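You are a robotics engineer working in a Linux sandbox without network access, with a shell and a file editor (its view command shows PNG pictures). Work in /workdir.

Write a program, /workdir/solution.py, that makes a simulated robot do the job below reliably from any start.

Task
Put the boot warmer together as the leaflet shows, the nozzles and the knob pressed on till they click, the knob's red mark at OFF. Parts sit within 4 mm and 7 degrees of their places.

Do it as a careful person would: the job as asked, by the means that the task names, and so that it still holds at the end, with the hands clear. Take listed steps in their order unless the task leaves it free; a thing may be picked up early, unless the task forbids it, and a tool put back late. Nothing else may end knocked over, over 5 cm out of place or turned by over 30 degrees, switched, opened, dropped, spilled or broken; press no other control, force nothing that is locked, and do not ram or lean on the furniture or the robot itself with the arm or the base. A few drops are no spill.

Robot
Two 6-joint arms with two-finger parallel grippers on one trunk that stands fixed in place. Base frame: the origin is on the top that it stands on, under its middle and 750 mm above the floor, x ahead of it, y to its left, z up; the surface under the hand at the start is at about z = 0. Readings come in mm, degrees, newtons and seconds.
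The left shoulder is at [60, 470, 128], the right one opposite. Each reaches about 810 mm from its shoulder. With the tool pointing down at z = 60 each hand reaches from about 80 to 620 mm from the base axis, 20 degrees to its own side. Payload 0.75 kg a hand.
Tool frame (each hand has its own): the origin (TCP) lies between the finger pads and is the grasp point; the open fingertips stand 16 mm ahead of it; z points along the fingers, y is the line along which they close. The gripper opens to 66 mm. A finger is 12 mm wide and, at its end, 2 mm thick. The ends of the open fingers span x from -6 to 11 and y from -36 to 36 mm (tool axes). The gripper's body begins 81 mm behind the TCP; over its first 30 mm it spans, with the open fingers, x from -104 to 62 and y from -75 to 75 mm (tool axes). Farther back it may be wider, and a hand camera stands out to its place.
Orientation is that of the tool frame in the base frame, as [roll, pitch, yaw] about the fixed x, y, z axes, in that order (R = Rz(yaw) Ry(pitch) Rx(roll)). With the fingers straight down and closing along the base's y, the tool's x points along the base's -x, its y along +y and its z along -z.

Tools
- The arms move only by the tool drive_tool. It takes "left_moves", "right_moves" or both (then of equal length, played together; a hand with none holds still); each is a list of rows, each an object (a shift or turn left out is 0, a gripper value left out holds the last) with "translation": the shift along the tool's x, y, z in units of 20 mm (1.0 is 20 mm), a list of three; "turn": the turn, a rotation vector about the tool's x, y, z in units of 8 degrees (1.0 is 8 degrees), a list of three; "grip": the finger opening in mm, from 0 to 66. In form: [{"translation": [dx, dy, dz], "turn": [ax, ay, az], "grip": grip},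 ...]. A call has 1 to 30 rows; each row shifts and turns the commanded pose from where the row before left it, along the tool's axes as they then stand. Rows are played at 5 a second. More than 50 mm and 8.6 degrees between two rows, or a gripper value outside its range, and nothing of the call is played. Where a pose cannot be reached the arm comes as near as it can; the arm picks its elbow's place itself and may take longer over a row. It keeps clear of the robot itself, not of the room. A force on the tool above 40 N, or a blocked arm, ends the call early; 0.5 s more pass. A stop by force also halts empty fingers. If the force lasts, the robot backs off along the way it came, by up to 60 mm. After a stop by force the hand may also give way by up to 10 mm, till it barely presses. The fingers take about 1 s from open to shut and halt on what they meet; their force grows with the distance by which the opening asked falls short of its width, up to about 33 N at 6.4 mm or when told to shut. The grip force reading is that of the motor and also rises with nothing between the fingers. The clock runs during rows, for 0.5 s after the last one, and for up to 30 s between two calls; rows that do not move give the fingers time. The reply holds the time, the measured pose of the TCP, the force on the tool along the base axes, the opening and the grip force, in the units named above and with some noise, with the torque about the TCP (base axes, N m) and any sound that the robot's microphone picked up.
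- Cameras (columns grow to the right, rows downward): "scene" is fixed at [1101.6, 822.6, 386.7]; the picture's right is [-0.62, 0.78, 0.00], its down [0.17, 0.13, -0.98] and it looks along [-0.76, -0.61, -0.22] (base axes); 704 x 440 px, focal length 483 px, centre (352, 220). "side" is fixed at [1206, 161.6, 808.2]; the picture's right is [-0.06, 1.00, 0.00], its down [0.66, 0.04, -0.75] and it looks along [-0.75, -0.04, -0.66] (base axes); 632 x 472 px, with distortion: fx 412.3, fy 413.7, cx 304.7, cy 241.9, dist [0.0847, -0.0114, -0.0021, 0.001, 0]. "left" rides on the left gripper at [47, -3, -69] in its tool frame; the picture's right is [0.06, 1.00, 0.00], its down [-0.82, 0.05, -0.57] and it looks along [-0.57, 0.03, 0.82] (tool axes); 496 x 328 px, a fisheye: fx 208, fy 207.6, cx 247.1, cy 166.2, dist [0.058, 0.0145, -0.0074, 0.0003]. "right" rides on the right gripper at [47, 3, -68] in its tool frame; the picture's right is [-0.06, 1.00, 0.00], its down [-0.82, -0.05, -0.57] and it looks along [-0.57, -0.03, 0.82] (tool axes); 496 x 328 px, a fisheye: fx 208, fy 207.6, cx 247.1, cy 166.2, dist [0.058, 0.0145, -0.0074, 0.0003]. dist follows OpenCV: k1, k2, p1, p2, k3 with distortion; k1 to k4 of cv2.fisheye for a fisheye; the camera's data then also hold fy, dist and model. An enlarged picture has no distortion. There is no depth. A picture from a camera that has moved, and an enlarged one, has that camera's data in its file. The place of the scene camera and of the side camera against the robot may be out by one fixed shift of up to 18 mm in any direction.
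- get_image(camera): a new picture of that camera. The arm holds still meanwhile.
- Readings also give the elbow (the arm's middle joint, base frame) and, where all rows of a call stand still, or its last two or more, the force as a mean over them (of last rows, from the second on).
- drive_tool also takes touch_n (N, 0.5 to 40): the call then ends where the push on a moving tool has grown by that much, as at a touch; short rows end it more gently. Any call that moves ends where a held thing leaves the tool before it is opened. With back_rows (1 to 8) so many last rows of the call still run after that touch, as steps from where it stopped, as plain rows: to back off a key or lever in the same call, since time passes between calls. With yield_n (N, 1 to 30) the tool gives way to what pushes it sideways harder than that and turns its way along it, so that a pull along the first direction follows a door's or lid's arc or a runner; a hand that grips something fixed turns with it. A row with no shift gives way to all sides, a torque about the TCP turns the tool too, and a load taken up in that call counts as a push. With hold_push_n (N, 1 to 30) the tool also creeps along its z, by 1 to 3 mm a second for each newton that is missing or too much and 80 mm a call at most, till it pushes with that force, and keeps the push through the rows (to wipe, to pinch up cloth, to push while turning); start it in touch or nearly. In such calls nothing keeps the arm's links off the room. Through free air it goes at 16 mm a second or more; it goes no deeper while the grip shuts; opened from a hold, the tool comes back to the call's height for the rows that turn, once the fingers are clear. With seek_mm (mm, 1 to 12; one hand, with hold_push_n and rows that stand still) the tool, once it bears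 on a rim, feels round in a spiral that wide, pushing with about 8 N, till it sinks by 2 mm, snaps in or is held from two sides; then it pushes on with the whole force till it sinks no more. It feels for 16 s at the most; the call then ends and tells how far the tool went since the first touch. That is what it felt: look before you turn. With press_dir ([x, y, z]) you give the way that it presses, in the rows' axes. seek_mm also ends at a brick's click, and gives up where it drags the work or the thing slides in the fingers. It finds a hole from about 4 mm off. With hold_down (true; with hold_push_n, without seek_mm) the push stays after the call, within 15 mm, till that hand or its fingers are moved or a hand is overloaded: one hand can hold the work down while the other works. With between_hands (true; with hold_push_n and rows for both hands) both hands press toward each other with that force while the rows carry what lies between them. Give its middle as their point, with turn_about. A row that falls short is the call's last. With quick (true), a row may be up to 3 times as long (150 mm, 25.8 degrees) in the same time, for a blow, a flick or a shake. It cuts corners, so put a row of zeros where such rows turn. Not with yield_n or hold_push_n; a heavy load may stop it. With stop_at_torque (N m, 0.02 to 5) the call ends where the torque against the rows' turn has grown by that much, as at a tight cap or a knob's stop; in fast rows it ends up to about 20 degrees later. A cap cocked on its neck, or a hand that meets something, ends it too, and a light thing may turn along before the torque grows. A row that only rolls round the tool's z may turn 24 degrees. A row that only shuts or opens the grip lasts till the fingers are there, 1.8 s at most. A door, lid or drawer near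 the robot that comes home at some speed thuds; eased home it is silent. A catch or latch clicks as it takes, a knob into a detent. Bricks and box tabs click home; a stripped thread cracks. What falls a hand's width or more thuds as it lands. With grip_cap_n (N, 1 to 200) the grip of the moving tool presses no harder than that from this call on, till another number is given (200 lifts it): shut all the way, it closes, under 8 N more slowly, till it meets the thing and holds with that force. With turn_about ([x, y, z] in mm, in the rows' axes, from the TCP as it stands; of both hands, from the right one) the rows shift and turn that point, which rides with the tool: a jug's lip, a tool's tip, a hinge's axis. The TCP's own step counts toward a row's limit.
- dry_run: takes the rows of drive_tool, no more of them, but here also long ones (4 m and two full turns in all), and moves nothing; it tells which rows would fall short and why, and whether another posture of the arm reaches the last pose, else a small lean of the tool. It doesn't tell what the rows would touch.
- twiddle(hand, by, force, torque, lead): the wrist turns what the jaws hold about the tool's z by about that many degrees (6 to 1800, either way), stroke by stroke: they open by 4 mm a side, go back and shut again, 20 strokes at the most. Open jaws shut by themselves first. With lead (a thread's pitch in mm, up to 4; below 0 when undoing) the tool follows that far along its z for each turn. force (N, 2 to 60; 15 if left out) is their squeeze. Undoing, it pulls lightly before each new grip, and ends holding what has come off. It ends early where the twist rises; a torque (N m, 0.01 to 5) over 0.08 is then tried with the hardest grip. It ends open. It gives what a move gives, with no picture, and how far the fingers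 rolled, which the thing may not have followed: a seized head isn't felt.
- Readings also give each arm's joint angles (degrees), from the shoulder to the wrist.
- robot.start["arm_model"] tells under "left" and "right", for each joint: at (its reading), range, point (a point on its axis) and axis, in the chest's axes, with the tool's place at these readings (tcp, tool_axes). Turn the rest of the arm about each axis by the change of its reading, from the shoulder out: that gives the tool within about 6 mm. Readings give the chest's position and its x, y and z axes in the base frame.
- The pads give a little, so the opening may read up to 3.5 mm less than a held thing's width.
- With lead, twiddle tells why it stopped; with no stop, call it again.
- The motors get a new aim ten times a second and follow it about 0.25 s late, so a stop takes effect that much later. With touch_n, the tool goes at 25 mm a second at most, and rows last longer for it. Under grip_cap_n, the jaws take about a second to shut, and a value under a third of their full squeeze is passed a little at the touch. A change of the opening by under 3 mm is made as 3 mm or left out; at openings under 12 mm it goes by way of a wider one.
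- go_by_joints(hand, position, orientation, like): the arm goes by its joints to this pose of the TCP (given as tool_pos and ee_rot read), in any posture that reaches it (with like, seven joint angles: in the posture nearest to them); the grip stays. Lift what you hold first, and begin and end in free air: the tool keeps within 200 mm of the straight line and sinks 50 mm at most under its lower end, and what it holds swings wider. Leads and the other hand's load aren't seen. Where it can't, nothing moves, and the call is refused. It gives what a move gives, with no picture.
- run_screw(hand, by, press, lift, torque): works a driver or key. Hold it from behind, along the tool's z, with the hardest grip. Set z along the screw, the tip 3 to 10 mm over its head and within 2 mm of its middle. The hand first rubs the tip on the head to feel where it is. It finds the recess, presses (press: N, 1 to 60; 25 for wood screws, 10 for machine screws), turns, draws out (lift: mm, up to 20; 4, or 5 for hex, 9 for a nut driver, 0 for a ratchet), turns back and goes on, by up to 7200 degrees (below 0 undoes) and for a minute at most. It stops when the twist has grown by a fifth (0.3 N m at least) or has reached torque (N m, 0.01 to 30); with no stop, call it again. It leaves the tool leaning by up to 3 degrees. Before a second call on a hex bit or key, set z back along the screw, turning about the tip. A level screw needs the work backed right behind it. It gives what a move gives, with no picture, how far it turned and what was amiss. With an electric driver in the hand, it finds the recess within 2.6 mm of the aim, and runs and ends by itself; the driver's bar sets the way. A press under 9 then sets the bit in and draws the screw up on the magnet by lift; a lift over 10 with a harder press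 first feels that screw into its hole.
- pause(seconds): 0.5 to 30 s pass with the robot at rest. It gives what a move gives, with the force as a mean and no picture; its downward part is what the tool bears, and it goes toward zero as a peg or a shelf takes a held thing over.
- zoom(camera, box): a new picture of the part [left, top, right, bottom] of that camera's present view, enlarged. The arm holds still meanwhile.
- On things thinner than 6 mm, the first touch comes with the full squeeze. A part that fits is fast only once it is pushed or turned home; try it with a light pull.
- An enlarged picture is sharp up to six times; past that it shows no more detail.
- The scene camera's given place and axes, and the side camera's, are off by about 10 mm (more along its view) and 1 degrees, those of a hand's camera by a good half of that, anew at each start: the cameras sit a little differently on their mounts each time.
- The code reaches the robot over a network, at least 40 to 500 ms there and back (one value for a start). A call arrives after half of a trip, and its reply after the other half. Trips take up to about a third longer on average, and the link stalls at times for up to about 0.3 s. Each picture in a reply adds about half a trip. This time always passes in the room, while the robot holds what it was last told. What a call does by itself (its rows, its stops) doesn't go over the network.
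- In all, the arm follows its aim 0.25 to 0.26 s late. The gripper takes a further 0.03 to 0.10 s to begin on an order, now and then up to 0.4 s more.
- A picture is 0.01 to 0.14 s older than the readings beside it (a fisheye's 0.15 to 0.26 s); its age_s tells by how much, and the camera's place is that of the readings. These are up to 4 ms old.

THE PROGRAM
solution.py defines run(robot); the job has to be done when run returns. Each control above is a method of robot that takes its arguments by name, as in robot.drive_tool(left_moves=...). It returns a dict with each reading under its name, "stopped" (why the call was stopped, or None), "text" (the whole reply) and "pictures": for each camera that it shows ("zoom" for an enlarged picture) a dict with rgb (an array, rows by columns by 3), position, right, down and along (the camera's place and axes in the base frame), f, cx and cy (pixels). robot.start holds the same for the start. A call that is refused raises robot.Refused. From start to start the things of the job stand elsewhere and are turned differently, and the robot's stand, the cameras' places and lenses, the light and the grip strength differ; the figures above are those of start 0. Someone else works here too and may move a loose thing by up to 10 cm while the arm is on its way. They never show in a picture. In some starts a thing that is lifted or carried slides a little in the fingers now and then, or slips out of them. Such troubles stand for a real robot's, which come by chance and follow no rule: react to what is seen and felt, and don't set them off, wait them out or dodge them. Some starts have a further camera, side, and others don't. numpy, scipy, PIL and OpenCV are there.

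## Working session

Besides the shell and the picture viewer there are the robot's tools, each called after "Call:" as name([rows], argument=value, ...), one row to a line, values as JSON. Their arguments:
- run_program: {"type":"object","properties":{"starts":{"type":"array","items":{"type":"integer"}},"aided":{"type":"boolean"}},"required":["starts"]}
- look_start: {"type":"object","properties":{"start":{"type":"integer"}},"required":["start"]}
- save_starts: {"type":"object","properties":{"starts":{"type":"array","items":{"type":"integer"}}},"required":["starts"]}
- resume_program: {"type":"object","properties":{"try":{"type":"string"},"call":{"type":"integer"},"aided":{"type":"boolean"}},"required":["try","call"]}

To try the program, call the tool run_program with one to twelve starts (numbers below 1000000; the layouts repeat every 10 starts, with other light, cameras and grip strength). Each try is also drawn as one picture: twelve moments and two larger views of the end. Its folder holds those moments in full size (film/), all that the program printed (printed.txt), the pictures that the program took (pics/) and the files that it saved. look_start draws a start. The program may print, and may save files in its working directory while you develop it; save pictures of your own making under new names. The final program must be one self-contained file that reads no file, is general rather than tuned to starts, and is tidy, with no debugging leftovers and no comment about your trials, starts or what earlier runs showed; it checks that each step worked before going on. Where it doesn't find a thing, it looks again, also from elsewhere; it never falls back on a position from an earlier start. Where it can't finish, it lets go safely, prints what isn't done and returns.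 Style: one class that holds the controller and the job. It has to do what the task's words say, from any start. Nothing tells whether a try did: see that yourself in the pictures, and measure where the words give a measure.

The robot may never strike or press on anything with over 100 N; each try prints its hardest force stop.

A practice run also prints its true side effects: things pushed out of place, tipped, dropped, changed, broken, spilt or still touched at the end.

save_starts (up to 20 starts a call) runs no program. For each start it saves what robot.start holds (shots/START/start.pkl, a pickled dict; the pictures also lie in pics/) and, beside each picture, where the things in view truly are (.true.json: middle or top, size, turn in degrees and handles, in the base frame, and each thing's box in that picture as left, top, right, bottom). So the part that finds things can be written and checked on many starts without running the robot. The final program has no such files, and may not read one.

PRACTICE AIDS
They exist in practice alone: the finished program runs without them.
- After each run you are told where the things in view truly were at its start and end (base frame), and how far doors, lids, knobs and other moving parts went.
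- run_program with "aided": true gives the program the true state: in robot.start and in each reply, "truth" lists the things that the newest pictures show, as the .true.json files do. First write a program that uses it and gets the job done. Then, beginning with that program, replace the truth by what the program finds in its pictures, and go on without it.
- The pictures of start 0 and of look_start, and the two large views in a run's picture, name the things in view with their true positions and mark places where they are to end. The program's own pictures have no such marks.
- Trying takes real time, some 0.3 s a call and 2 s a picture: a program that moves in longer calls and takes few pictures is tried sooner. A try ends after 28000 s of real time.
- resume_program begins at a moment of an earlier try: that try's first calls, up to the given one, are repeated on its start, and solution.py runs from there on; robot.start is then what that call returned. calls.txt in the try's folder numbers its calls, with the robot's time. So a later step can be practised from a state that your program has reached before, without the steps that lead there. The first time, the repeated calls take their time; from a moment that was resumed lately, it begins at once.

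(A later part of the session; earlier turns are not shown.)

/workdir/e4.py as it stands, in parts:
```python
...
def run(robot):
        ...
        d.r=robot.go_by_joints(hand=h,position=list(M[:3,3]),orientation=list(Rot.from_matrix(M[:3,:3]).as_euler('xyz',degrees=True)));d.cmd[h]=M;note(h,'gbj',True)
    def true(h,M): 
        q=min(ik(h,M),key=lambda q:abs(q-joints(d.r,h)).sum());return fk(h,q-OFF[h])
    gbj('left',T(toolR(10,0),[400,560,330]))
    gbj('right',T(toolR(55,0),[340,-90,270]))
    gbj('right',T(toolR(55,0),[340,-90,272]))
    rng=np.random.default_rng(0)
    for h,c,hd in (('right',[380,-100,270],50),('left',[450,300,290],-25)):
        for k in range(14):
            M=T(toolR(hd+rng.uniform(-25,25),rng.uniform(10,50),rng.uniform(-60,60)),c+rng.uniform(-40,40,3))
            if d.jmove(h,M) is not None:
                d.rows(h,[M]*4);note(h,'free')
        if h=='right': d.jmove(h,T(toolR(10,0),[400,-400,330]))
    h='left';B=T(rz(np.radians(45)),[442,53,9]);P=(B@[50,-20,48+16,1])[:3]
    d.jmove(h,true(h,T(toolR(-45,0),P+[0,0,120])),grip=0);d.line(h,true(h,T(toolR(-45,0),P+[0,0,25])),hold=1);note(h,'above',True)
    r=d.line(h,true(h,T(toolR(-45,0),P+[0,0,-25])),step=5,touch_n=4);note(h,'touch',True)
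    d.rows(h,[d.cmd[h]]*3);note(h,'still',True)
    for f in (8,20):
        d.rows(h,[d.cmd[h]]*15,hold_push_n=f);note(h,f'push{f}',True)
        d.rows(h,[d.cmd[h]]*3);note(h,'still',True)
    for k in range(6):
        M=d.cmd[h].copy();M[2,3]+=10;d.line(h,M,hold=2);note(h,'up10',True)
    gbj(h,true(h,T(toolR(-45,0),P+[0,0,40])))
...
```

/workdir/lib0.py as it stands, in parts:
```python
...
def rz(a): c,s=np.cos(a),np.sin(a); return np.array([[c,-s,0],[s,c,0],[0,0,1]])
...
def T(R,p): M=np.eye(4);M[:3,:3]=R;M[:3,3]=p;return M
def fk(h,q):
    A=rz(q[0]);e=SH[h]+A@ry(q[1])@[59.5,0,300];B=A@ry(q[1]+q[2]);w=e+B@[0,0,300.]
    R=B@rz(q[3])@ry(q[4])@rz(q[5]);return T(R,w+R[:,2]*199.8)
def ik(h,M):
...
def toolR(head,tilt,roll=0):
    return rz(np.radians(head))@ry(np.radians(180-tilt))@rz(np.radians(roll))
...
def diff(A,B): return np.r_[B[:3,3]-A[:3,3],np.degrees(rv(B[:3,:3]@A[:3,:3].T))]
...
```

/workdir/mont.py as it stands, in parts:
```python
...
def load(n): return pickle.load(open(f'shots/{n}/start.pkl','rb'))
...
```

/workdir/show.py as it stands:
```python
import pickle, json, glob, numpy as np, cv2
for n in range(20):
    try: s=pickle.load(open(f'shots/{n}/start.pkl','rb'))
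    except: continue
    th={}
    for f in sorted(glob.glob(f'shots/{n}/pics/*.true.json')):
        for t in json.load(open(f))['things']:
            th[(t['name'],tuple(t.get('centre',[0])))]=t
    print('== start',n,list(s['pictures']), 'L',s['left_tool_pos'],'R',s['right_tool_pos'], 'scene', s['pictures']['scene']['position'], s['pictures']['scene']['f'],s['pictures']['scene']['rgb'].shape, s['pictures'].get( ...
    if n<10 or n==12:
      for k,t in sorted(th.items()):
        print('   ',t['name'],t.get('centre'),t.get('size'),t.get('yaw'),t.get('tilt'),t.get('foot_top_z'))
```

```bash
cd /workdir && python3 show.py | cut -c1-190 | grep -v -E "t-shirt|bottle|can |board|leaflet" | head -150
```

```text
== start 0 ['scene', 'right', 'left', 'side'] L [312.4, 732.5, 230.3] R [328.7, -131.6, 241.7] scene [1101.6  822.6  386.7] 482.8 (440, 704, 3) [1206.   161.6  808.2] [0.1, -0.1, 128.0]
    boot nozzle [318.0, -248.0, 25.0] [50.0, 50.0, 67.0] 130.0 90 [0.0, 50.0]
    boot nozzle [655.0, 202.0, 43.0] [50.0, 50.0, 67.0] 45.0 0 [9.0, 76.0]
    boot warmer base [442.0, 53.0, 46.0] [260.0, 140.0, 73.0] 45.0 0 [9.0, 82.0]
    long air tube [170.0, -210.0, 83.0] [37.0, 37.0, 165.0] -155.0 0 [0.0, 165.0]
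    long air tube [568.0, 270.0, 92.0] [37.0, 37.0, 165.0] -6.0 0 [9.0, 174.0]
    mitten nozzle [393.0, -178.0, 18.0] [41.0, 41.0, 74.0] 8.0 100 [-13.0, 49.0]
    mitten nozzle [620.0, 133.0, 28.0] [41.0, 41.0, 74.0] 47.0 101 [1.0, 54.0]
    short air tube [291.0, -51.0, 62.0] [37.0, 37.0, 105.0] 45.0 0 [9.0, 114.0]
    short air tube [546.0, 204.0, 62.0] [37.0, 37.0, 105.0] 45.0 0 [9.0, 114.0]
    timer knob [358.0, 217.0, 10.0] [32.0, 32.0, 20.0] 33.0 0 [0.0, 20.0]
== start 1 ['scene', 'right', 'left', 'side'] L [296.2, 195.1, 286.2] R [337.4, -107.3, 240.8] scene [ 175.7 -798.7  471.3] 541.2 (440, 704, 3) [1107.3 -145.4  601.9] [0.1, -0.0, 128.0]
    boot nozzle [208.0, -277.0, 25.0] [50.0, 50.0, 67.0] 51.0 90 [-10.0, 60.0]
    boot nozzle [655.0, 202.0, 43.0] [50.0, 50.0, 67.0] 45.0 0 [9.0, 76.0]
    boot warmer base [442.0, 53.0, 46.0] [260.0, 140.0, 73.0] 45.0 0 [9.0, 82.0]
    long air tube [163.0, -242.0, 18.0] [37.0, 37.0, 165.0] -40.0 89 [-4.0, 39.0]
    long air tube [595.0, 253.0, 92.0] [37.0, 37.0, 165.0] 45.0 0 [9.0, 174.0]
    mitten nozzle [233.0, -9.0, 28.0] [41.0, 41.0, 74.0] -49.0 101 [-3.0, 58.0]
    mitten nozzle [601.0, 148.0, 46.0] [41.0, 41.0, 74.0] 45.0 0 [9.0, 83.0]
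    short air tube [330.0, 175.0, 53.0] [37.0, 37.0, 105.0] -139.0 0 [0.0, 105.0]
    short air tube [528.0, 231.0, 62.0] [37.0, 37.0, 105.0] 97.0 0 [9.0, 114.0]
    timer knob [418.0, 253.0, 10.0] [32.0, 32.0, 20.0] 67.0 0 [0.0, 20.0]
== start 3 ['scene', 'right', 'left', 'side'] L [310.7, 169.6, 241.8] R [278.9, -80.3, 283.8] scene [1548.9  -92.3  677.9] 604.4 (440, 704, 3) [974.  -76.2 875.4] [0.1, -0.0, 127.9]
    boot nozzle [229.0, -238.0, 25.0] [50.0, 50.0, 67.0] 176.0 90 [-5.0, 56.0]
    boot nozzle [744.0, 189.0, 25.0] [50.0, 50.0, 67.0] -45.0 90 [-6.0, 56.0]
    boot warmer base [442.0, 53.0, 46.0] [260.0, 140.0, 73.0] 45.0 0 [9.0, 82.0]
    long air tube [157.0, -204.0, 18.0] [37.0, 37.0, 165.0] 143.0 89 [-3.0, 38.0]
    long air tube [682.0, 134.0, 83.0] [37.0, 37.0, 165.0] -64.0 0 [0.0, 165.0]
    mitten nozzle [360.0, -108.0, 28.0] [41.0, 41.0, 74.0] 117.0 101 [-6.0, 61.0]
    mitten nozzle [545.0, 206.0, 46.0] [41.0, 41.0, 74.0] -156.0 0 [9.0, 83.0]
    short air tube [263.0, 55.0, 62.0] [37.0, 37.0, 105.0] 157.0 0 [9.0, 114.0]
    short air tube [584.0, 35.0, 53.0] [37.0, 37.0, 105.0] -81.0 0 [0.0, 105.0]
    timer knob [490.0, 246.0, 19.0] [32.0, 32.0, 20.0] 10.0 0 [9.0, 29.0]
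== start 4 ['scene', 'right', 'left', 'side'] L [322.2, 148.1, 241.8] R [271.3, -104.2, 291.8] scene [ 244.3 -765.8  388.7] 597.8 (440, 704, 3) [1103.2  -21.3 1128.9] [0.1, -0.1, 128.1]
    boot nozzle [390.0, -230.0, 25.0] [50.0, 50.0, 67.0] 151.0 90 [-6.0, 56.0]
    boot nozzle [655.0, 202.0, 43.0] [50.0, 50.0, 67.0] 45.0 0 [9.0, 76.0]
    boot warmer base [442.0, 53.0, 46.0] [260.0, 140.0, 73.0] 45.0 0 [9.0, 82.0]
    long air tube [150.0, -169.0, 83.0] [37.0, 37.0, 165.0] 164.0 0 [0.0, 165.0]
    long air tube [650.0, 84.0, 83.0] [37.0, 37.0, 165.0] -105.0 0 [0.0, 165.0]
    mitten nozzle [272.0, -27.0, 28.0] [41.0, 41.0, 74.0] 26.0 101 [1.0, 54.0]
    mitten nozzle [601.0, 149.0, 46.0] [41.0, 41.0, 74.0] 45.0 0 [9.0, 83.0]
    short air tube [542.0, -11.0, 53.0] [37.0, 37.0, 105.0] -128.0 0 [0.0, 105.0]
    short air tube [546.0, 204.0, 62.0] [37.0, 37.0, 105.0] 45.0 0 [9.0, 114.0]
    timer knob [414.0, 271.0, 10.0] [32.0, 32.0, 20.0] -94.0 0 [0.0, 20.0]
== start 5 ['scene', 'right', 'left', 'side'] L [326.5, 138.9, 241.1] R [322.8, -145.9, 242.2] scene [1281.1  -11.3  413.2] 604.4 (440, 704, 3) [1658.   117.5 1253.3] [-0.0, -0.0, 127.8]
    boot nozzle [240.0, -242.0, 25.0] [50.0, 50.0, 67.0] -81.0 90 [0.0, 50.0]
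    boot nozzle [655.0, 202.0, 43.0] [50.0, 50.0, 67.0] 45.0 0 [9.0, 76.0]
    boot warmer base [442.0, 53.0, 46.0] [260.0, 140.0, 73.0] 45.0 0 [9.0, 82.0]
    long air tube [204.0, -120.0, 92.0] [37.0, 37.0, 165.0] 143.0 0 [9.0, 174.0]
    long air tube [567.0, 233.0, 92.0] [37.0, 37.0, 165.0] 53.0 0 [9.0, 174.0]
    mitten nozzle [340.0, -104.0, 28.0] [41.0, 41.0, 74.0] -37.0 101 [1.0, 54.0]
    mitten nozzle [604.0, 35.0, 19.0] [41.0, 41.0, 74.0] -153.0 101 [-14.0, 51.0]
    short air tube [338.0, 141.0, 62.0] [37.0, 37.0, 105.0] -20.0 0 [9.0, 114.0]
    short air tube [733.0, 172.0, 53.0] [37.0, 37.0, 105.0] -87.0 0 [0.0, 105.0]
    timer knob [443.0, 199.0, 19.0] [32.0, 32.0, 20.0] -53.0 0 [9.0, 29.0]
== start 6 ['scene', 'right', 'left', 'side'] L [266.8, 115.1, 288.7] R [341.5, -93.7, 241.4] scene [1185.6  351.8  471.3] 546.5 (440, 704, 3) [1309.   124.4 1052.3] [0.0, -0.2, 127.9]
    boot nozzle [276.0, -180.0, 34.0] [50.0, 50.0, 67.0] 108.0 90 [9.0, 59.0]
    boot nozzle [710.0, 148.0, 24.0] [50.0, 50.0, 67.0] -17.0 90 [-6.0, 55.0]
    boot warmer base [442.0, 53.0, 46.0] [260.0, 140.0, 73.0] 45.0 0 [9.0, 82.0]
    long air tube [262.0, -271.0, 83.0] [37.0, 37.0, 165.0] -26.0 0 [0.0, 165.0]
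    long air tube [585.0, 154.0, 92.0] [37.0, 37.0, 165.0] 58.0 0 [9.0, 174.0]
    mitten nozzle [411.0, -181.0, 19.0] [41.0, 41.0, 74.0] -43.0 101 [-14.0, 51.0]
    mitten nozzle [667.0, 112.0, 18.0] [41.0, 41.0, 74.0] 58.0 100 [-14.0, 50.0]
    short air tube [193.0, -2.0, 62.0] [37.0, 37.0, 105.0] -162.0 0 [9.0, 114.0]
    short air tube [546.0, 204.0, 62.0] [37.0, 37.0, 105.0] 45.0 0 [9.0, 114.0]
    timer knob [440.0, 209.0, 19.0] [32.0, 32.0, 20.0] -104.0 0 [9.0, 29.0]
== start 7 ['scene', 'right', 'left', 'side'] L [311.9, 167.7, 242.4] R [396.3, -471.0, 235.6] scene [1268.5  197.8  376.4] 604.4 (440, 704, 3) [1558.6  410.5 1296.7] [0.1, 0.0, 128.1]
    boot nozzle [185.0, -178.0, 25.0] [50.0, 50.0, 67.0] -115.0 90 [0.0, 50.0]
    boot nozzle [671.0, 194.0, 34.0] [50.0, 50.0, 67.0] 24.0 90 [5.0, 64.0]
    boot warmer base [442.0, 53.0, 46.0] [260.0, 140.0, 73.0] 45.0 0 [9.0, 82.0]
    long air tube [227.0, -125.0, 92.0] [37.0, 37.0, 165.0] 72.0 0 [9.0, 174.0]
    long air tube [572.0, 281.0, 92.0] [37.0, 37.0, 165.0] -64.0 0 [9.0, 174.0]
    mitten nozzle [361.0, -204.0, 19.0] [41.0, 41.0, 74.0] -108.0 101 [-16.0, 54.0]
    mitten nozzle [642.0, 92.0, 19.0] [41.0, 41.0, 74.0] 5.0 101 [-17.0, 54.0]
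    short air tube [280.0, 55.0, 62.0] [37.0, 37.0, 105.0] -64.0 0 [9.0, 114.0]
    short air tube [602.0, 157.0, 62.0] [37.0, 37.0, 105.0] 114.0 0 [9.0, 114.0]
    timer knob [404.0, 204.0, 19.0] [32.0, 32.0, 20.0] -96.0 0 [9.0, 29.0]
== start 8 ['scene', 'right', 'left', 'side'] L [301.3, 743.5, 230.5] R [343.7, -85.5, 240.4] scene [1277.5  265.3  587.8] 481.4 (440, 704, 3) [1800.   206.3 1202.6] [-0.0, 0.2, 128.0]
    boot nozzle [160.0, -173.0, 24.0] [50.0, 50.0, 67.0] -134.0 90 [-11.0, 60.0]
    boot nozzle [655.0, 202.0, 43.0] [50.0, 50.0, 67.0] 45.0 0 [9.0, 76.0]
    boot warmer base [442.0, 53.0, 46.0] [260.0, 140.0, 73.0] 45.0 0 [9.0, 82.0]
    long air tube [221.0, -249.0, 83.0] [37.0, 37.0, 165.0] -109.0 0 [0.0, 165.0]
    long air tube [595.0, 253.0, 92.0] [37.0, 37.0, 165.0] 45.0 0 [9.0, 174.0]
    mitten nozzle [356.0, -132.0, 28.0] [41.0, 41.0, 74.0] 25.0 101 [-4.0, 59.0]
    mitten nozzle [601.0, 148.0, 46.0] [41.0, 41.0, 74.0] 45.0 0 [9.0, 83.0]
    short air tube [276.0, 160.0, 18.0] [37.0, 37.0, 105.0] -132.0 88 [-6.0, 42.0]
    short air tube [546.0, 204.0, 62.0] [37.0, 37.0, 105.0] 45.0 0 [9.0, 114.0]
    timer knob [383.0, 251.0, 10.0] [32.0, 32.0, 20.0] -123.0 0 [0.0, 20.0]
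== start 9 ['scene', 'right', 'left', 'side'] L [300.1, 189.9, 278.7] R [397.0, -469.7, 273.0] scene [1223.6  112.8  538. ] 585.4 (440, 704, 3) [ 118.4 -977.5  892. ] [0.1, -0.1, 128.1]
    boot nozzle [236.0, -136.0, 34.0] [50.0, 50.0, 67.0] 164.0 90 [9.0, 59.0]
    boot nozzle [655.0, 202.0, 43.0] [50.0, 50.0, 67.0] 45.0 0 [9.0, 76.0]
    boot warmer base [442.0, 53.0, 46.0] [260.0, 140.0, 73.0] 45.0 0 [9.0, 82.0]
    long air tube [265.0, -275.0, 83.0] [37.0, 37.0, 165.0] -46.0 0 [0.0, 165.0]
    long air tube [677.0, 115.0, 83.0] [37.0, 37.0, 165.0] -143.0 0 [0.0, 165.0]
    mitten nozzle [398.0, -138.0, 19.0] [41.0, 41.0, 74.0] -13.0 101 [-15.0, 52.0]
    mitten nozzle [601.0, 148.0, 46.0] [41.0, 41.0, 74.0] 45.0 0 [9.0, 83.0]
    short air tube [308.0, 148.0, 53.0] [37.0, 37.0, 105.0] -84.0 0 [0.0, 105.0]
    short air tube [561.0, 238.0, 62.0] [37.0, 37.0, 105.0] -161.0 0 [9.0, 114.0]
    timer knob [426.0, 287.0, 10.0] [32.0, 32.0, 20.0] 47.0 0 [0.0, 20.0]
== start 10 ['scene', 'right', 'left', 'side'] L [312.5, 732.4, 230.4] R [336.1, -111.6, 240.8] scene [1355.2   64.9  515.3] 492.9 (440, 704, 3) [ 790.6  579.3 1021.8] [0.0, -0.0, 128.1]
== start 11 ['scene', 'right', 'left', 'side'] L [304.7, 181.1, 242.8] R [347.4, -69.8, 240.3] scene [1158.6    9.   508.2] 553.2 (440, 704, 3) [1514.3  113.2 1300.2] [0.0, -0.1, 128.2]
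== start 12 ['scene', 'right', 'left', 'side'] L [314.6, 164.0, 281.6] R [397.3, -469.5, 274.4] scene [1202.2  200.   532.6] 588.5 (440, 704, 3) [1566.7  160.6 1337. ] [-0.1, 0.2, 128.2]
    boot nozzle [293.0, -257.0, 25.0] [50.0, 50.0, 67.0] -90.0 90 [0.0, 50.0]
    boot nozzle [655.0, 202.0, 43.0] [50.0, 50.0, 67.0] 45.0 0 [9.0, 76.0]
    boot warmer base [442.0, 53.0, 46.0] [260.0, 140.0, 73.0] 45.0 0 [9.0, 82.0]
    long air tube [315.0, -159.0, 92.0] [37.0, 37.0, 165.0] -117.0 0 [9.0, 174.0]
    long air tube [593.0, 32.0, 83.0] [37.0, 37.0, 165.0] -73.0 0 [0.0, 165.0]
    mitten nozzle [413.0, -138.0, 20.0] [41.0, 41.0, 74.0] 7.0 105 [-13.0, 53.0]
    mitten nozzle [601.0, 148.0, 46.0] [41.0, 41.0, 74.0] 45.0 0 [9.0, 83.0]
    short air tube [347.0, -104.0, 62.0] [37.0, 37.0, 105.0] 11.0 0 [9.0, 114.0]
    short air tube [546.0, 204.0, 62.0] [37.0, 37.0, 105.0] 45.0 0 [9.0, 114.0]
    timer knob [360.0, 214.0, 10.0] [32.0, 32.0, 20.0] -73.0 0 [0.0, 20.0]
== start 13 ['scene', 'right', 'left', 'side'] L [322.7, 146.4, 241.6] R [341.2, -95.1, 241.2] scene [1620.   -36.1  460.2] 604.4 (440, 704, 3) [931.   -9.5 909.3] [0.2, 0.0, 127.9]
== start 14 ['scene', 'right', 'left', 'side'] L [319.3, 153.8, 241.5] R [346.1, -76.9, 240.7] scene [ 413.1 -792.1  388.2] 597.5 (440, 704, 3) [1018.8  289.7  640. ] [-0.1, 0.1, 127.9]
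== start 15 ['scene', 'right', 'left', 'side'] L [308.9, 174.8, 291.6] R [268.2, -110.3, 284.9] scene [1256.6  205.6  406.2] 604.4 (440, 704, 3) [ 985.  -101.5  868.6] [0.1, 0.0, 127.9]
== start 16 ['scene', 'right', 'left', 'side'] L [316.8, 728.4, 227.9] R [277.0, -85.5, 271.3] scene [1323.8  357.9  508.6] 485.7 (440, 704, 3) [ 327.9 -487.4 1021. ] [-0.0, -0.2, 128.1]
== start 18 ['scene', 'right', 'left', 'side'] L [301.3, 743.4, 230.5] R [332.7, -120.8, 241.1] scene [1663.9  -21.1  517.9] 604.4 (440, 704, 3) [970.1 517.  915.2] [-0.0, -0.0, 128.0]
== start 19 ['scene', 'right', 'left', 'side'] L [318.7, 155.8, 242.8] R [396.3, -469.6, 236.6] scene [1226.6  201.5  469.7] 603.8 (440, 704, 3) [1650.9  439.6 1157.9] [-0.1, 0.1, 128.1]
```

View /workdir/start0/pics/000_side.png

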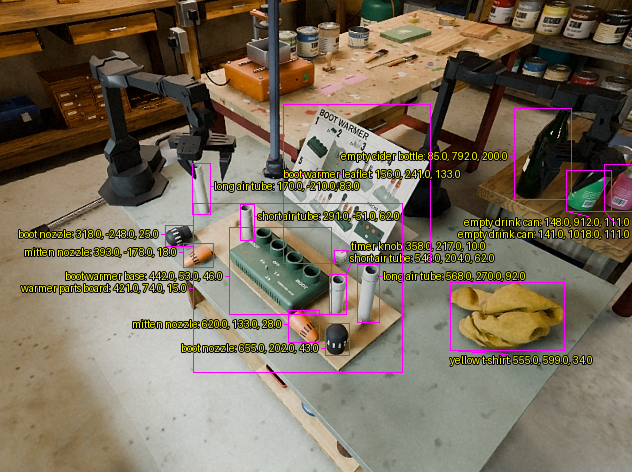

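View /workdir/start0/pics/000_scene.png

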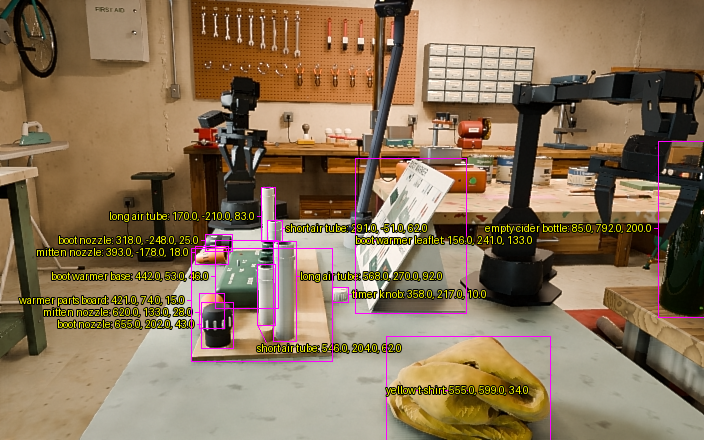

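```bash
cd /workdir && python3 - <<'E'
s=open('e4.py').read()
s=s.replace("toolR(-45,0)","toolR(-45,25)").replace("range(14)","range(10)")
open('e4.py','w').write(s)
E
cat lib0.py e4.py > solution.py; python3 - <<'E'
import sys; sys.path.insert(0,'/workdir')
from lib0 import *
B=T(rz(np.radians(45)),[442,53,9]);P=(B@[50,-20,48+16,1])[:3]
for dz in (120,25,-25,-80): print(len(ik('left',T(toolR(-45,25),P+[0,0,dz]))))
P=(B@[0,95,30+16,1])[:3]
for dz in (100,0): print(len(ik('left',T(toolR(-45,25),P+[0,0,dz]))))
E
```

```text
1
1
1
1
1
1
```

Call:
run_program(starts=[8], aided=true)

```text
start 8: the program ran to its end; ended at 160 s after 75 calls; force stops 1, the hardest at 45 N; side effects: bd base is still touched; picture: runs/008_start8/film.png
truly, at the start (base frame, mm): long air tube middle [221.0, -249.0, 83.0], turned -109.0 degrees; short air tube middle [276.0, 160.0, 18.0], turned -132.0 degrees; short air tube middle [546.0, 204.0, 62.0], turned 45.0 degrees; long air tube middle [595.0, 253.0, 92.0], turned 45.0 degrees; boot nozzle middle [160.0, -173.0, 24.0], turned -134.0 degrees; mitten nozzle middle [356.0, -132.0, 28.0], turned 25.0 degrees; mitten nozzle middle [601.0, 148.0, 46.0], turned 45.0 degrees; boot nozzle middle [655.0, 202.0, 43.0], turned 45.0 degrees; timer knob middle [383.0, 251.0, 10.0], turned -123.0 degrees; empty cider bottle middle [85.0, 792.0, 200.0], turned -45.0 degrees; empty drink can middle [148.0, 912.0, 111.0], turned -23.0 degrees; boot warmer base middle [442.0, 53.0, 46.0], turned 45.0 degrees; warmer parts board middle [421.0, 74.0, 15.0], turned 45.0 degrees; empty drink can middle [141.0, 1018.0, 111.0], turned -67.0 degrees; yellow t-shirt middle [555.0, 599.0, 34.0], its own corners (two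 of the hem, then the upper outer ends) [[581.0, 663.0, 1.0], [578.0, 593.0, 1.0], [470.0, 528.0, 1.0], [510.0, 619.0, 1.0]], the middle of its top edge [529.0, 601.0, 64.0], 17% lying open; boot warmer leaflet middle [150.0, 260.0, 133.0], turned 35.0 degrees
truly, at the end (base frame, mm): long air tube middle [221.0, -249.0, 83.0], turned -109.0 degrees; short air tube middle [276.0, 160.0, 18.0], turned -132.0 degrees; short air tube middle [549.0, 201.0, 62.0], turned 45.0 degrees; long air tube middle [598.0, 250.0, 92.0], turned 45.0 degrees; boot nozzle middle [160.0, -173.0, 24.0], turned -134.0 degrees; mitten nozzle middle [358.0, -135.0, 28.0], turned 36.0 degrees; mitten nozzle middle [604.0, 146.0, 46.0], turned 45.0 degrees; boot nozzle middle [657.0, 200.0, 43.0], turned 45.0 degrees; timer knob middle [383.0, 251.0, 10.0], turned -123.0 degrees; warmer parts board middle [424.0, 71.0, 15.0], turned 45.0 degrees; boot warmer base middle [453.0, 42.0, 46.0], turned 45.0 degrees; boot warmer leaflet middle [150.0, 260.0, 133.0], turned 35.0 degrees
45 N (the readings are from after the stop); the commanded pose is now the measured one
down12 t 144.1 at [496.6  66.8  75.4] err [0. 0. 0. 0. 0. 0.] dq [0. 0. 0. 0. 0. 0.] F [0.2, 1.1, -0.1] [-0.1, -0.08, -0.02] stopped in row 2 (left hand): the force on the tool passed its limit at 45 N (the readings are from after the stop); the commanded pose is now the measured one ['stops so far: 1, the hardest at 45 N', 'stopped in row 2 (left hand): the force on the tool passed its limit at 45 N (the readings are from after the stop); the commanded pose is now the measured one']
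gbj t 147.7 at [375.2 118.9 135.4] err [  1.57   0.14 -17.88   1.76   1.69  -0.14] dq [-0.27 -2.35  0.32  0.37 -0.39 -0.59] F [3.7, -2.3, 0.2] [0.02, 0.1, -0.02] None ['stops so far: 1, the hardest at 45 N']
behind t 149.8 at [372.8 119.9  52.5] err [-0.27  0.88 -1.    0.21  0.27 -0.17] dq [-0.12 -0.08  0.02  0.37 -0.25 -0.57] F [0.8, -0.4, 1.1] [0.09, 0.07, 0.02] None ['stops so far: 1, the hardest at 45 N']
side7 t 151.5 at [375.  117.4  47.2] err [-3.07  3.38 -6.3   0.59  0.6  -0.17] dq [-0.05 -0.23 -0.81  0.27  0.21 -0.4 ] F [-2.6, 3.0, 0.1] [-0.09, -0.06, 0.01] None ['stops so far: 1, the hardest at 45 N']
[[421.0, 74.0, 15.0], [443.0, 52.0, 46.0]]
side7 t 153.2 at [379.8 112.2  47.4] err [-3.27  3.18 -6.1   0.65  0.53 -0.03] dq [ 0.06 -0.2  -0.79 -0.08  0.16  0.09] F [-2.4, 3.2, -0.2] [-0.09, -0.09, -0.03] None ['stops so far: 1, the hardest at 45 N']
[[421.0, 74.0, 15.0], [443.0, 52.0, 46.0]]
side7 t 154.9 at [384.5 107.   46.8] err [-3.57  2.98 -6.7   0.65  0.53 -0.13] dq [ 0.09 -0.24 -0.85 -0.04  0.26 -0.01] F [-3.5, 3.0, 0.9] [-0.05, -0.09, -0.03] None ['stops so far: 1, the hardest at 45 N']
[[421.0, 74.0, 15.0], [443.0, 52.0, 46.0]]
side7 t 156.7 at [385.  106.6  40.7] err [ -8.07   7.58 -12.8    1.79   1.65  -0.07] dq [ 0.11 -0.42 -1.43  0.12 -0.59 -0.05] F [-11.0, 9.9, -0.6] [0.0, 0.04, 0.03] None ['stops so far: 1, the hardest at 45 N']
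[[421.0, 74.0, 15.0], [443.0, 52.0, 46.0]]
side7 t 158.4 at [389.6 101.3  41.3] err [ -8.47   7.28 -12.2    1.72   1.59  -0.17] dq [ 0.15 -0.29 -1.52  0.14 -0.53 -0.12] F [-9.0, 10.0, -0.5] [0.0, 0.02, 0.0] None ['stops so far: 1, the hardest at 45 N']
[[423.0, 72.0, 15.0], [448.0, 47.0, 46.0]]
side7 t 160.1 at [394.7  95.4  41.2] err [ -8.37   6.38 -12.3    1.64   1.52  -0.07] dq [ 0.24 -0.36 -1.43  0.   -0.45  0.17] F [-10.4, 9.8, 1.0] [-0.01, 0.0, 0.0] None ['stops so far: 1, the hardest at 45 N']
[[424.0, 71.0, 15.0], [453.0, 42.0, 46.0]]
```

```bash
cd /workdir && cut -c1-330 runs/008_start8/printed.txt | sed "s/\['stops so far.*//" 
```

```text
gbj t 1.6 at [399.3 560.9 325.2] err [-0.7   0.9  -4.8  -0.24  0.77 -0.1 ] dq [-0.19 -0.13 -0.81  0.03  0.14 -0.28] F [-3.8, -1.7, -4.8] [0.0, -0.13, 0.0] None []
gbj t 3.4 at [340.4 -90.4 263.4] err [ 0.4  -0.4  -6.6  -0.9   0.63 -0.3 ] dq [ 0.06 -0.47 -0.55  0.02 -0.07 -0.23] F [-3.0, -6.0, -3.2] [0.08, -0.07, 0.05] None []
gbj t 4.5 at [340.8 -90.2 265.3] err [ 0.8  -0.2  -6.7  -0.9   0.63 -0.2 ] dq [ 0.08 -0.58 -0.39  0.03 -0.13 -0.11] F [-4.2, -5.5, -3.4] [0.07, -0.04, 0.02] None []
above t 107.7 at [489.6  73.6  92.5] err [-0.5   1.26 -3.62  0.42  0.44  0.05] dq [-0.05 -0.29 -0.04 -0.03 -0.28  0.02] F [0.3, -0.3, 1.6] [0.08, 0.07, 0.03] None []
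STOP stopped in row 6 (left hand): the force on the tool changed by as much as was asked; the commanded pose now lies on the row's line, as far along as the tool got
touch t 109.9 at [488.6  74.7  75.3] err [0. 0. 0. 0. 0. 0.] dq [0. 0. 0. 0. 0. 0.] F [-2.6, 2.7, -1.0] [-0.07, -0.1, 0.0] stopped in row 6 (left hand): the force on the tool changed by as much as was asked; the commanded pose now lies on the row's line, as far along as the tool got ["stopped in row 6 (left hand): the force on t
still t 111.4 at [488.7  74.6  75.5] err [ 0.1  -0.1   0.2   0.06 -0.07  0.04] dq [ 0.04 -0.01  0.06 -0.15 -0.03  0.14] F [-0.8, 1.3, -0.6] [-0.02, 0.04, 0.01] None []
push8 t 115.2 at [494.6  68.7  75. ] err [ 6.   -6.   -0.3  -0.63 -0.8   0.18] dq [ 0.1  -1.18  1.72 -0.23  0.48  0.37] F [-5.7, 5.8, 8.7] [0.1, 0.19, 0.03] None []
still t 116.8 at [494.8  68.5  75. ] err [ 6.2  -6.2  -0.3  -0.63 -0.8   0.18] dq [ 0.1  -1.24  1.82 -0.23  0.43  0.38] F [-5.1, 5.6, 8.3] [0.13, 0.16, 0.01] None []
push20 t 120.7 at [502.9  61.1  74.8] err [ 14.3  -13.6   -0.5   -1.71  -1.99   0.17] dq [ 0.1  -2.63  3.77 -0.21  1.49  0.33] F [-10.6, 9.2, 19.4] [0.23, 0.25, 0.02] None []
still t 122.2 at [503.2  60.9  74.7] err [ 14.6  -13.8   -0.6   -1.79  -2.05   0.17] dq [ 0.09 -2.66  3.77 -0.19  1.62  0.31] F [-9.6, 10.3, 18.1] [0.19, 0.29, 0.02] None []
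up10 t 123.7 at [503.3  60.6  74.8] err [ 14.7  -14.1  -10.5   -1.56  -1.86   0.17] dq [ 0.12 -3.47  3.32 -0.23  2.59  0.32] F [-6.6, 5.5, 11.9] [0.0, -0.04, 0.0] None []
up10 t 125.2 at [502.7  61.   74.9] err [ 14.1  -13.7  -20.4   -1.02  -1.26   0.23] dq [ 0.14 -4.32  3.09 -0.26  2.86  0.41] F [-1.0, 1.2, 4.8] [-0.12, -0.12, 0.0] None []
up10 t 126.7 at [499.8  63.3  75. ] err [ 11.2  -11.4  -30.3   -0.09  -0.2    0.14] dq [ 0.15 -4.86  2.48 -0.18  2.59  0.3 ] F [-3.9, 4.0, -1.8] [-0.1, -0.06, 0.01] None []
up10 t 128.2 at [499.1  63.5  78.7] err [ 10.5  -11.2  -36.6    0.3    0.26   0.1 ] dq [ 0.17 -5.32  2.22 -0.14  2.71  0.26] F [-4.3, 3.2, -0.8] [-0.1, -0.1, -0.01] None []
up10 t 129.7 at [498.4  64.   82.5] err [  9.8  -10.7  -42.8    0.75   0.66   0.2 ] dq [ 0.21 -5.69  1.82 -0.28  2.89  0.45] F [-2.8, 2.9, -1.7] [-0.08, -0.06, 0.03] None []
up10 t 131.2 at [498.9  63.6  89.6] err [ 10.3  -11.1  -45.7    0.91   0.93   0.16] dq [ 0.18 -6.01  1.9  -0.18  2.81  0.34] F [-1.7, 1.8, -2.3] [-0.1, -0.06, -0.02] None []
gbj t 132.4 at [488.9  72.9  82.4] err [ -1.27   0.61 -28.7    2.18   2.23   0.06] dq [ 0.09 -3.03  0.47 -0.2  -0.55  0.23] F [4.9, -4.6, -0.3] [0.1, 0.1, -0.03] None []
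down12 t 134.1 at [488.3  73.7  76.4] err [ -1.87   1.41 -22.7    1.71   1.7    0.1 ] dq [ 0.08 -2.17 -0.04 -0.24 -0.19  0.28] F [2.8, -2.8, -0.1] [0.1, 0.11, 0.02] None []
down12 t 135.8 at [489.   73.2  75. ] err [ -1.17   0.91 -12.1    1.1    1.03   0.14] dq [ 0.08 -1.26  0.22 -0.26 -0.46  0.33] F [1.9, -0.7, 6.3] [0.16, 0.13, 0.06] None []
down12 t 137.6 at [490.6  71.5  75. ] err [ 0.43 -0.79 -0.1   0.26  0.17  0.19] dq [ 0.09 -0.34  0.66 -0.26 -0.62  0.41] F [-1.7, 1.3, 12.8] [0.17, 0.21, 0.02] None []
down12 t 139.3 at [491.6  70.8  74.9] err [ 1.43 -1.49 11.8  -0.52 -0.76  0.17] dq [ 0.09  0.85  0.6  -0.33 -0.53  0.42] F [-4.0, 3.6, 18.4] [0.21, 0.22, 0.04] None []
down12 t 141.0 at [493.6  69.4  74.7] err [ 3.43 -2.89 23.6  -1.37 -1.62  0.12] dq [ 0.03  1.84  0.87 -0.21 -0.59  0.26] F [-6.9, 5.6, 24.6] [0.29, 0.24, -0.03] None []
down12 t 142.7 at [495.4  67.6  74.7] err [ 5.23 -4.69 35.6  -2.36 -2.61  0.17] dq [ 0.03  2.96  0.87 -0.16 -0.31  0.29] F [-9.9, 7.8, 30.9] [0.27, 0.36, 0.0] None []
STOP stopped in row 2 (left hand): the force on the tool passed its limit at 45 N (the readings are from after the stop); the commanded pose is now the measured one
down12 t 144.1 at [496.6  66.8  75.4] err [0. 0. 0. 0. 0. 0.] dq [0. 0. 0. 0. 0. 0.] F [0.2, 1.1, -0.1] [-0.1, -0.08, -0.02] stopped in row 2 (left hand): the force on the tool passed its limit at 45 N (the readings are from after the stop); the commanded pose is now the measured one 
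gbj t 147.7 at [375.2 118.9 135.4] err [  1.57   0.14 -17.88   1.76   1.69  -0.14] dq [-0.27 -2.35  0.32  0.37 -0.39 -0.59] F [3.7, -2.3, 0.2] [0.02, 0.1, -0.02] None 
behind t 149.8 at [372.8 119.9  52.5] err [-0.27  0.88 -1.    0.21  0.27 -0.17] dq [-0.12 -0.08  0.02  0.37 -0.25 -0.57] F [0.8, -0.4, 1.1] [0.09, 0.07, 0.02] None 
side7 t 151.5 at [375.  117.4  47.2] err [-3.07  3.38 -6.3   0.59  0.6  -0.17] dq [-0.05 -0.23 -0.81  0.27  0.21 -0.4 ] F [-2.6, 3.0, 0.1] [-0.09, -0.06, 0.01] None 
[[421.0, 74.0, 15.0], [443.0, 52.0, 46.0]]
side7 t 153.2 at [379.8 112.2  47.4] err [-3.27  3.18 -6.1   0.65  0.53 -0.03] dq [ 0.06 -0.2  -0.79 -0.08  0.16  0.09] F [-2.4, 3.2, -0.2] [-0.09, -0.09, -0.03] None 
[[421.0, 74.0, 15.0], [443.0, 52.0, 46.0]]
side7 t 154.9 at [384.5 107.   46.8] err [-3.57  2.98 -6.7   0.65  0.53 -0.13] dq [ 0.09 -0.24 -0.85 -0.04  0.26 -0.01] F [-3.5, 3.0, 0.9] [-0.05, -0.09, -0.03] None 
[[421.0, 74.0, 15.0], [443.0, 52.0, 46.0]]
side7 t 156.7 at [385.  106.6  40.7] err [ -8.07   7.58 -12.8    1.79   1.65  -0.07] dq [ 0.11 -0.42 -1.43  0.12 -0.59 -0.05] F [-11.0, 9.9, -0.6] [0.0, 0.04, 0.03] None 
[[421.0, 74.0, 15.0], [443.0, 52.0, 46.0]]
side7 t 158.4 at [389.6 101.3  41.3] err [ -8.47   7.28 -12.2    1.72   1.59  -0.17] dq [ 0.15 -0.29 -1.52  0.14 -0.53 -0.12] F [-9.0, 10.0, -0.5] [0.0, 0.02, 0.0] None 
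[[423.0, 72.0, 15.0], [448.0, 47.0, 46.0]]
side7 t 160.1 at [394.7  95.4  41.2] err [ -8.37   6.38 -12.3    1.64   1.52  -0.07] dq [ 0.24 -0.36 -1.43  0.   -0.45  0.17] F [-10.4, 9.8, 1.0] [-0.01, 0.0, 0.0] None 
[[424.0, 71.0, 15.0], [453.0, 42.0, 46.0]]
```

```bash
cd /workdir && cat > k1.py <<'E'
from lib0 import *
rec=pickle.load(open('runs/008_start8/rec.pkl','rb'))
def jac(h,q):
    M=fk(h,q);J=[]
    for k in range(6):
        d=diff(M,fk(h,q+np.eye(6)[k]*1e-5))/1e-5;J.append(np.r_[d[:3]/1000,np.radians(d[3:])])
    return np.array(J).T
rows=[]
for h,t,qc,qr,F,Tq in rec:
    tau=-jac(h,qr).T@np.r_[F,Tq]
    dq=qc-qr
    if t in('free','down12','side7','behind','above','gbj') and abs(dq).max()>1e-6:
        rows.append((h,t,dq,tau));print(h[0],t.ljust(6),np.degrees(dq),tau)
for h in ('left','right'):
    D=np.array([r[2] for r in rows if r[0]==h]);Tt=np.array([r[3] for r in rows if r[0]==h])
    for k in range(6):
        A=np.c_[D[:,k],np.ones(len(D))];c=np.linalg.lstsq(A,Tt[:,k],rcond=None)[0];print(h,k,c,'res',(A@c-Tt[:,k]).std(),'in deg',np.degrees((A@c-Tt[:,k]).std()/c[0]))
E
python3 k1.py
```

```text
l gbj    [-0.19 -0.13 -0.81  0.03  0.14 -0.28] [ 0.23 -0.75 -1.63  0.15 -0.68 -0.  ]
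r gbj    [ 0.06 -0.47 -0.55  0.02 -0.07 -0.23] [ 0.49 -0.51 -1.47  0.21 -1.2   0.05]
r gbj    [ 0.08 -0.58 -0.39  0.03 -0.13 -0.11] [-0.07 -0.58 -1.56 -0.04 -1.29  0.02]
r free   [ 0.03 -2.25  0.08  0.21 -0.26 -0.36] [-0.08  0.12  1.4  -0.03  1.15  0.03]
r free   [-0.09 -2.27  0.13 -0.04 -0.47  0.23] [-0.24  0.26  1.41 -0.16  0.8  -0.02]
r free   [ 0.12  0.04 -1.27 -0.05  0.49 -0.03] [-0.31 -0.33 -1.32 -0.12 -1.09  0.01]
r free   [ 0.05 -2.13 -0.14 -0.05 -0.2  -0.36] [ 0.11  0.08  1.17  0.09  0.82 -0.01]
r free   [-0.12 -0.2  -1.05  0.04  0.16  0.18] [-0.49 -0.47 -1.21 -0.12 -0.84 -0.01]
r free   [ 0.06 -2.27  0.    0.06 -0.38 -0.42] [-0.1   0.08  1.14 -0.07  0.81  0.02]
r free   [ 0.14 -1.83 -0.22 -0.19 -0.01  0.28] [ 0.21 -0.39  0.79  0.07  0.61  0.02]
r free   [-0.12 -0.26 -0.77  0.06  0.08 -0.01] [-0.36 -0.43 -1.3  -0.11 -0.85 -0.02]
r free   [ 0.06 -1.98 -0.23  0.01 -0.08 -0.18] [0.08 0.21 1.2  0.22 0.63 0.01]
r free   [-0.16 -0.37 -0.68  0.07  0.02 -0.16] [-0.19 -0.68 -1.49 -0.08 -0.85  0.  ]
l free   [-0.12 -0.18 -0.    0.06 -0.37  0.03] [-0.08  1.    0.7  -0.01 -0.02  0.01]
l free   [ 0.31 -1.58 -0.03 -0.51 -0.21  0.44] [ 0.19 -0.19  0.81  0.18  0.47  0.  ]
l free   [-0.19 -0.13 -0.61  0.15 -0.28 -0.12] [-0.14 -0.5  -0.89 -0.03 -0.5   0.03]
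l free   [-0.01 -0.07 -0.9  -0.19  0.36 -0.1 ] [-0.32 -0.44 -1.3  -0.01 -0.69 -0.  ]
l free   [ 0.13 -0.08 -0.01 -0.13 -0.25  0.19] [ 0.37  0.67  0.45  0.14 -0.03  0.  ]
l free   [-0.11 -1.86  0.13  0.46 -0.4  -0.35] [ 0.68  0.17  1.29  0.03  0.76 -0.03]
l free   [ 0.11 -0.25 -0.02 -0.06 -0.23  0.02] [-0.42  0.56  0.8   0.03 -0.45  0.01]
l free   [ 0.07 -1.87 -0.67  0.15  0.2  -0.04] [-0.04 -0.27 -0.16  0.01  0.06  0.  ]
l free   [ 0.1  -1.62 -0.1  -0.09 -0.08  0.07] [-0.3  -0.16  0.8   0.01  0.53 -0.01]
l free   [-0.22 -0.07 -0.89  0.23  0.4  -0.4 ] [-0.01 -0.18 -0.74  0.07 -0.36  0.02]
l above  [-0.05 -0.29 -0.04 -0.03 -0.28  0.02] [-0.02  0.84  0.6   0.    0.1   0.02]
l gbj    [ 0.09 -3.03  0.47 -0.2  -0.55  0.23] [ 0.06 -0.01  1.49  0.    1.08 -0.03]
l down12 [ 0.08 -2.17 -0.04 -0.24 -0.19  0.28] [ 0.07 -0.    0.87  0.04  0.57  0.02]
l down12 [ 0.08 -1.26  0.22 -0.26 -0.46  0.33] [-0.51  3.58  2.62 -0.11  0.65  0.05]
l down12 [ 0.09 -0.34  0.66 -0.26 -0.62  0.41] [0.1  7.13 3.9  0.08 0.42 0.03]
l down12 [ 0.09  0.85  0.6  -0.33 -0.53  0.42] [ 0.   10.23  5.11  0.06  0.34  0.04]
l down12 [ 0.03  1.84  0.87 -0.21 -0.59  0.26] [ 0.37 13.68  6.47  0.08  0.3  -0.04]
l down12 [ 0.03  2.96  0.87 -0.16 -0.31  0.29] [ 0.59 17.2   7.86  0.25  0.3   0.03]
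l gbj    [-0.27 -2.35  0.32  0.37 -0.39 -0.59] [-0.55 -0.02  1.15 -0.15  0.7   0.  ]
l behind [-0.12 -0.08  0.02  0.37 -0.25 -0.57] [-0.17  0.47  0.54 -0.04  0.12  0.01]
l side7  [-0.05 -0.23 -0.81  0.27  0.21 -0.4 ] [-0.04 -0.17 -1.25  0.03 -0.61  0.02]
l side7  [ 0.06 -0.2  -0.79 -0.08  0.16  0.09] [-0.13 -0.29 -1.33 -0.04 -0.62 -0.03]
l side7  [ 0.09 -0.24 -0.85 -0.04  0.26 -0.01] [ 0.33  0.16 -1.18  0.04 -0.65 -0.04]
l side7  [ 0.11 -0.42 -1.43  0.12 -0.59 -0.05] [ 0.75 -1.6  -5.34  0.28 -2.77  0.04]
l side7  [ 0.15 -0.29 -1.52  0.14 -0.53 -0.12] [ 0.02 -1.43 -4.82  0.07 -2.53  0.01]
l side7  [ 0.24 -0.36 -1.43  0.   -0.45  0.17] [ 0.62 -0.72 -4.52  0.2  -2.52  0.  ]
left 0 [40.1   0.05] res 0.3284960845943919 in deg 0.4693189361360369
left 1 [148.37   3.1 ] res 3.3440055672845608 in deg 1.29135645462837
left 2 [234.4    1.49] res 1.034152570421856 in deg 0.25278217336824943
left 3 [-6.03  0.05] res 0.09456715374610726 in deg -0.8990611801143409
left 4 [-7.21 -0.25] res 0.9760007147155968 in deg -7.757903275802721
left 5 [0.54 0.01] res 0.023234940783895056 in deg 2.4809294205306647
right 0 [87.25 -0.09] res 0.21163769367603139 in deg 0.13897630615569873
right 1 [-17.21  -0.59] res 0.17013712869768208 in deg -0.5664052145442288
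right 2 [143.33   0.96] res 0.7289164957495573 in deg 0.2913782034836402
right 3 [-13.06  -0.01] res 0.12105215300092795 in deg -0.5312374904384667
right 4 [-144.95   -0.29] res 0.6949326818558541 in deg -0.2746938835894007
right 5 [-2.33  0.  ] res 0.019203095266342705 in deg -0.4720437335445948
```

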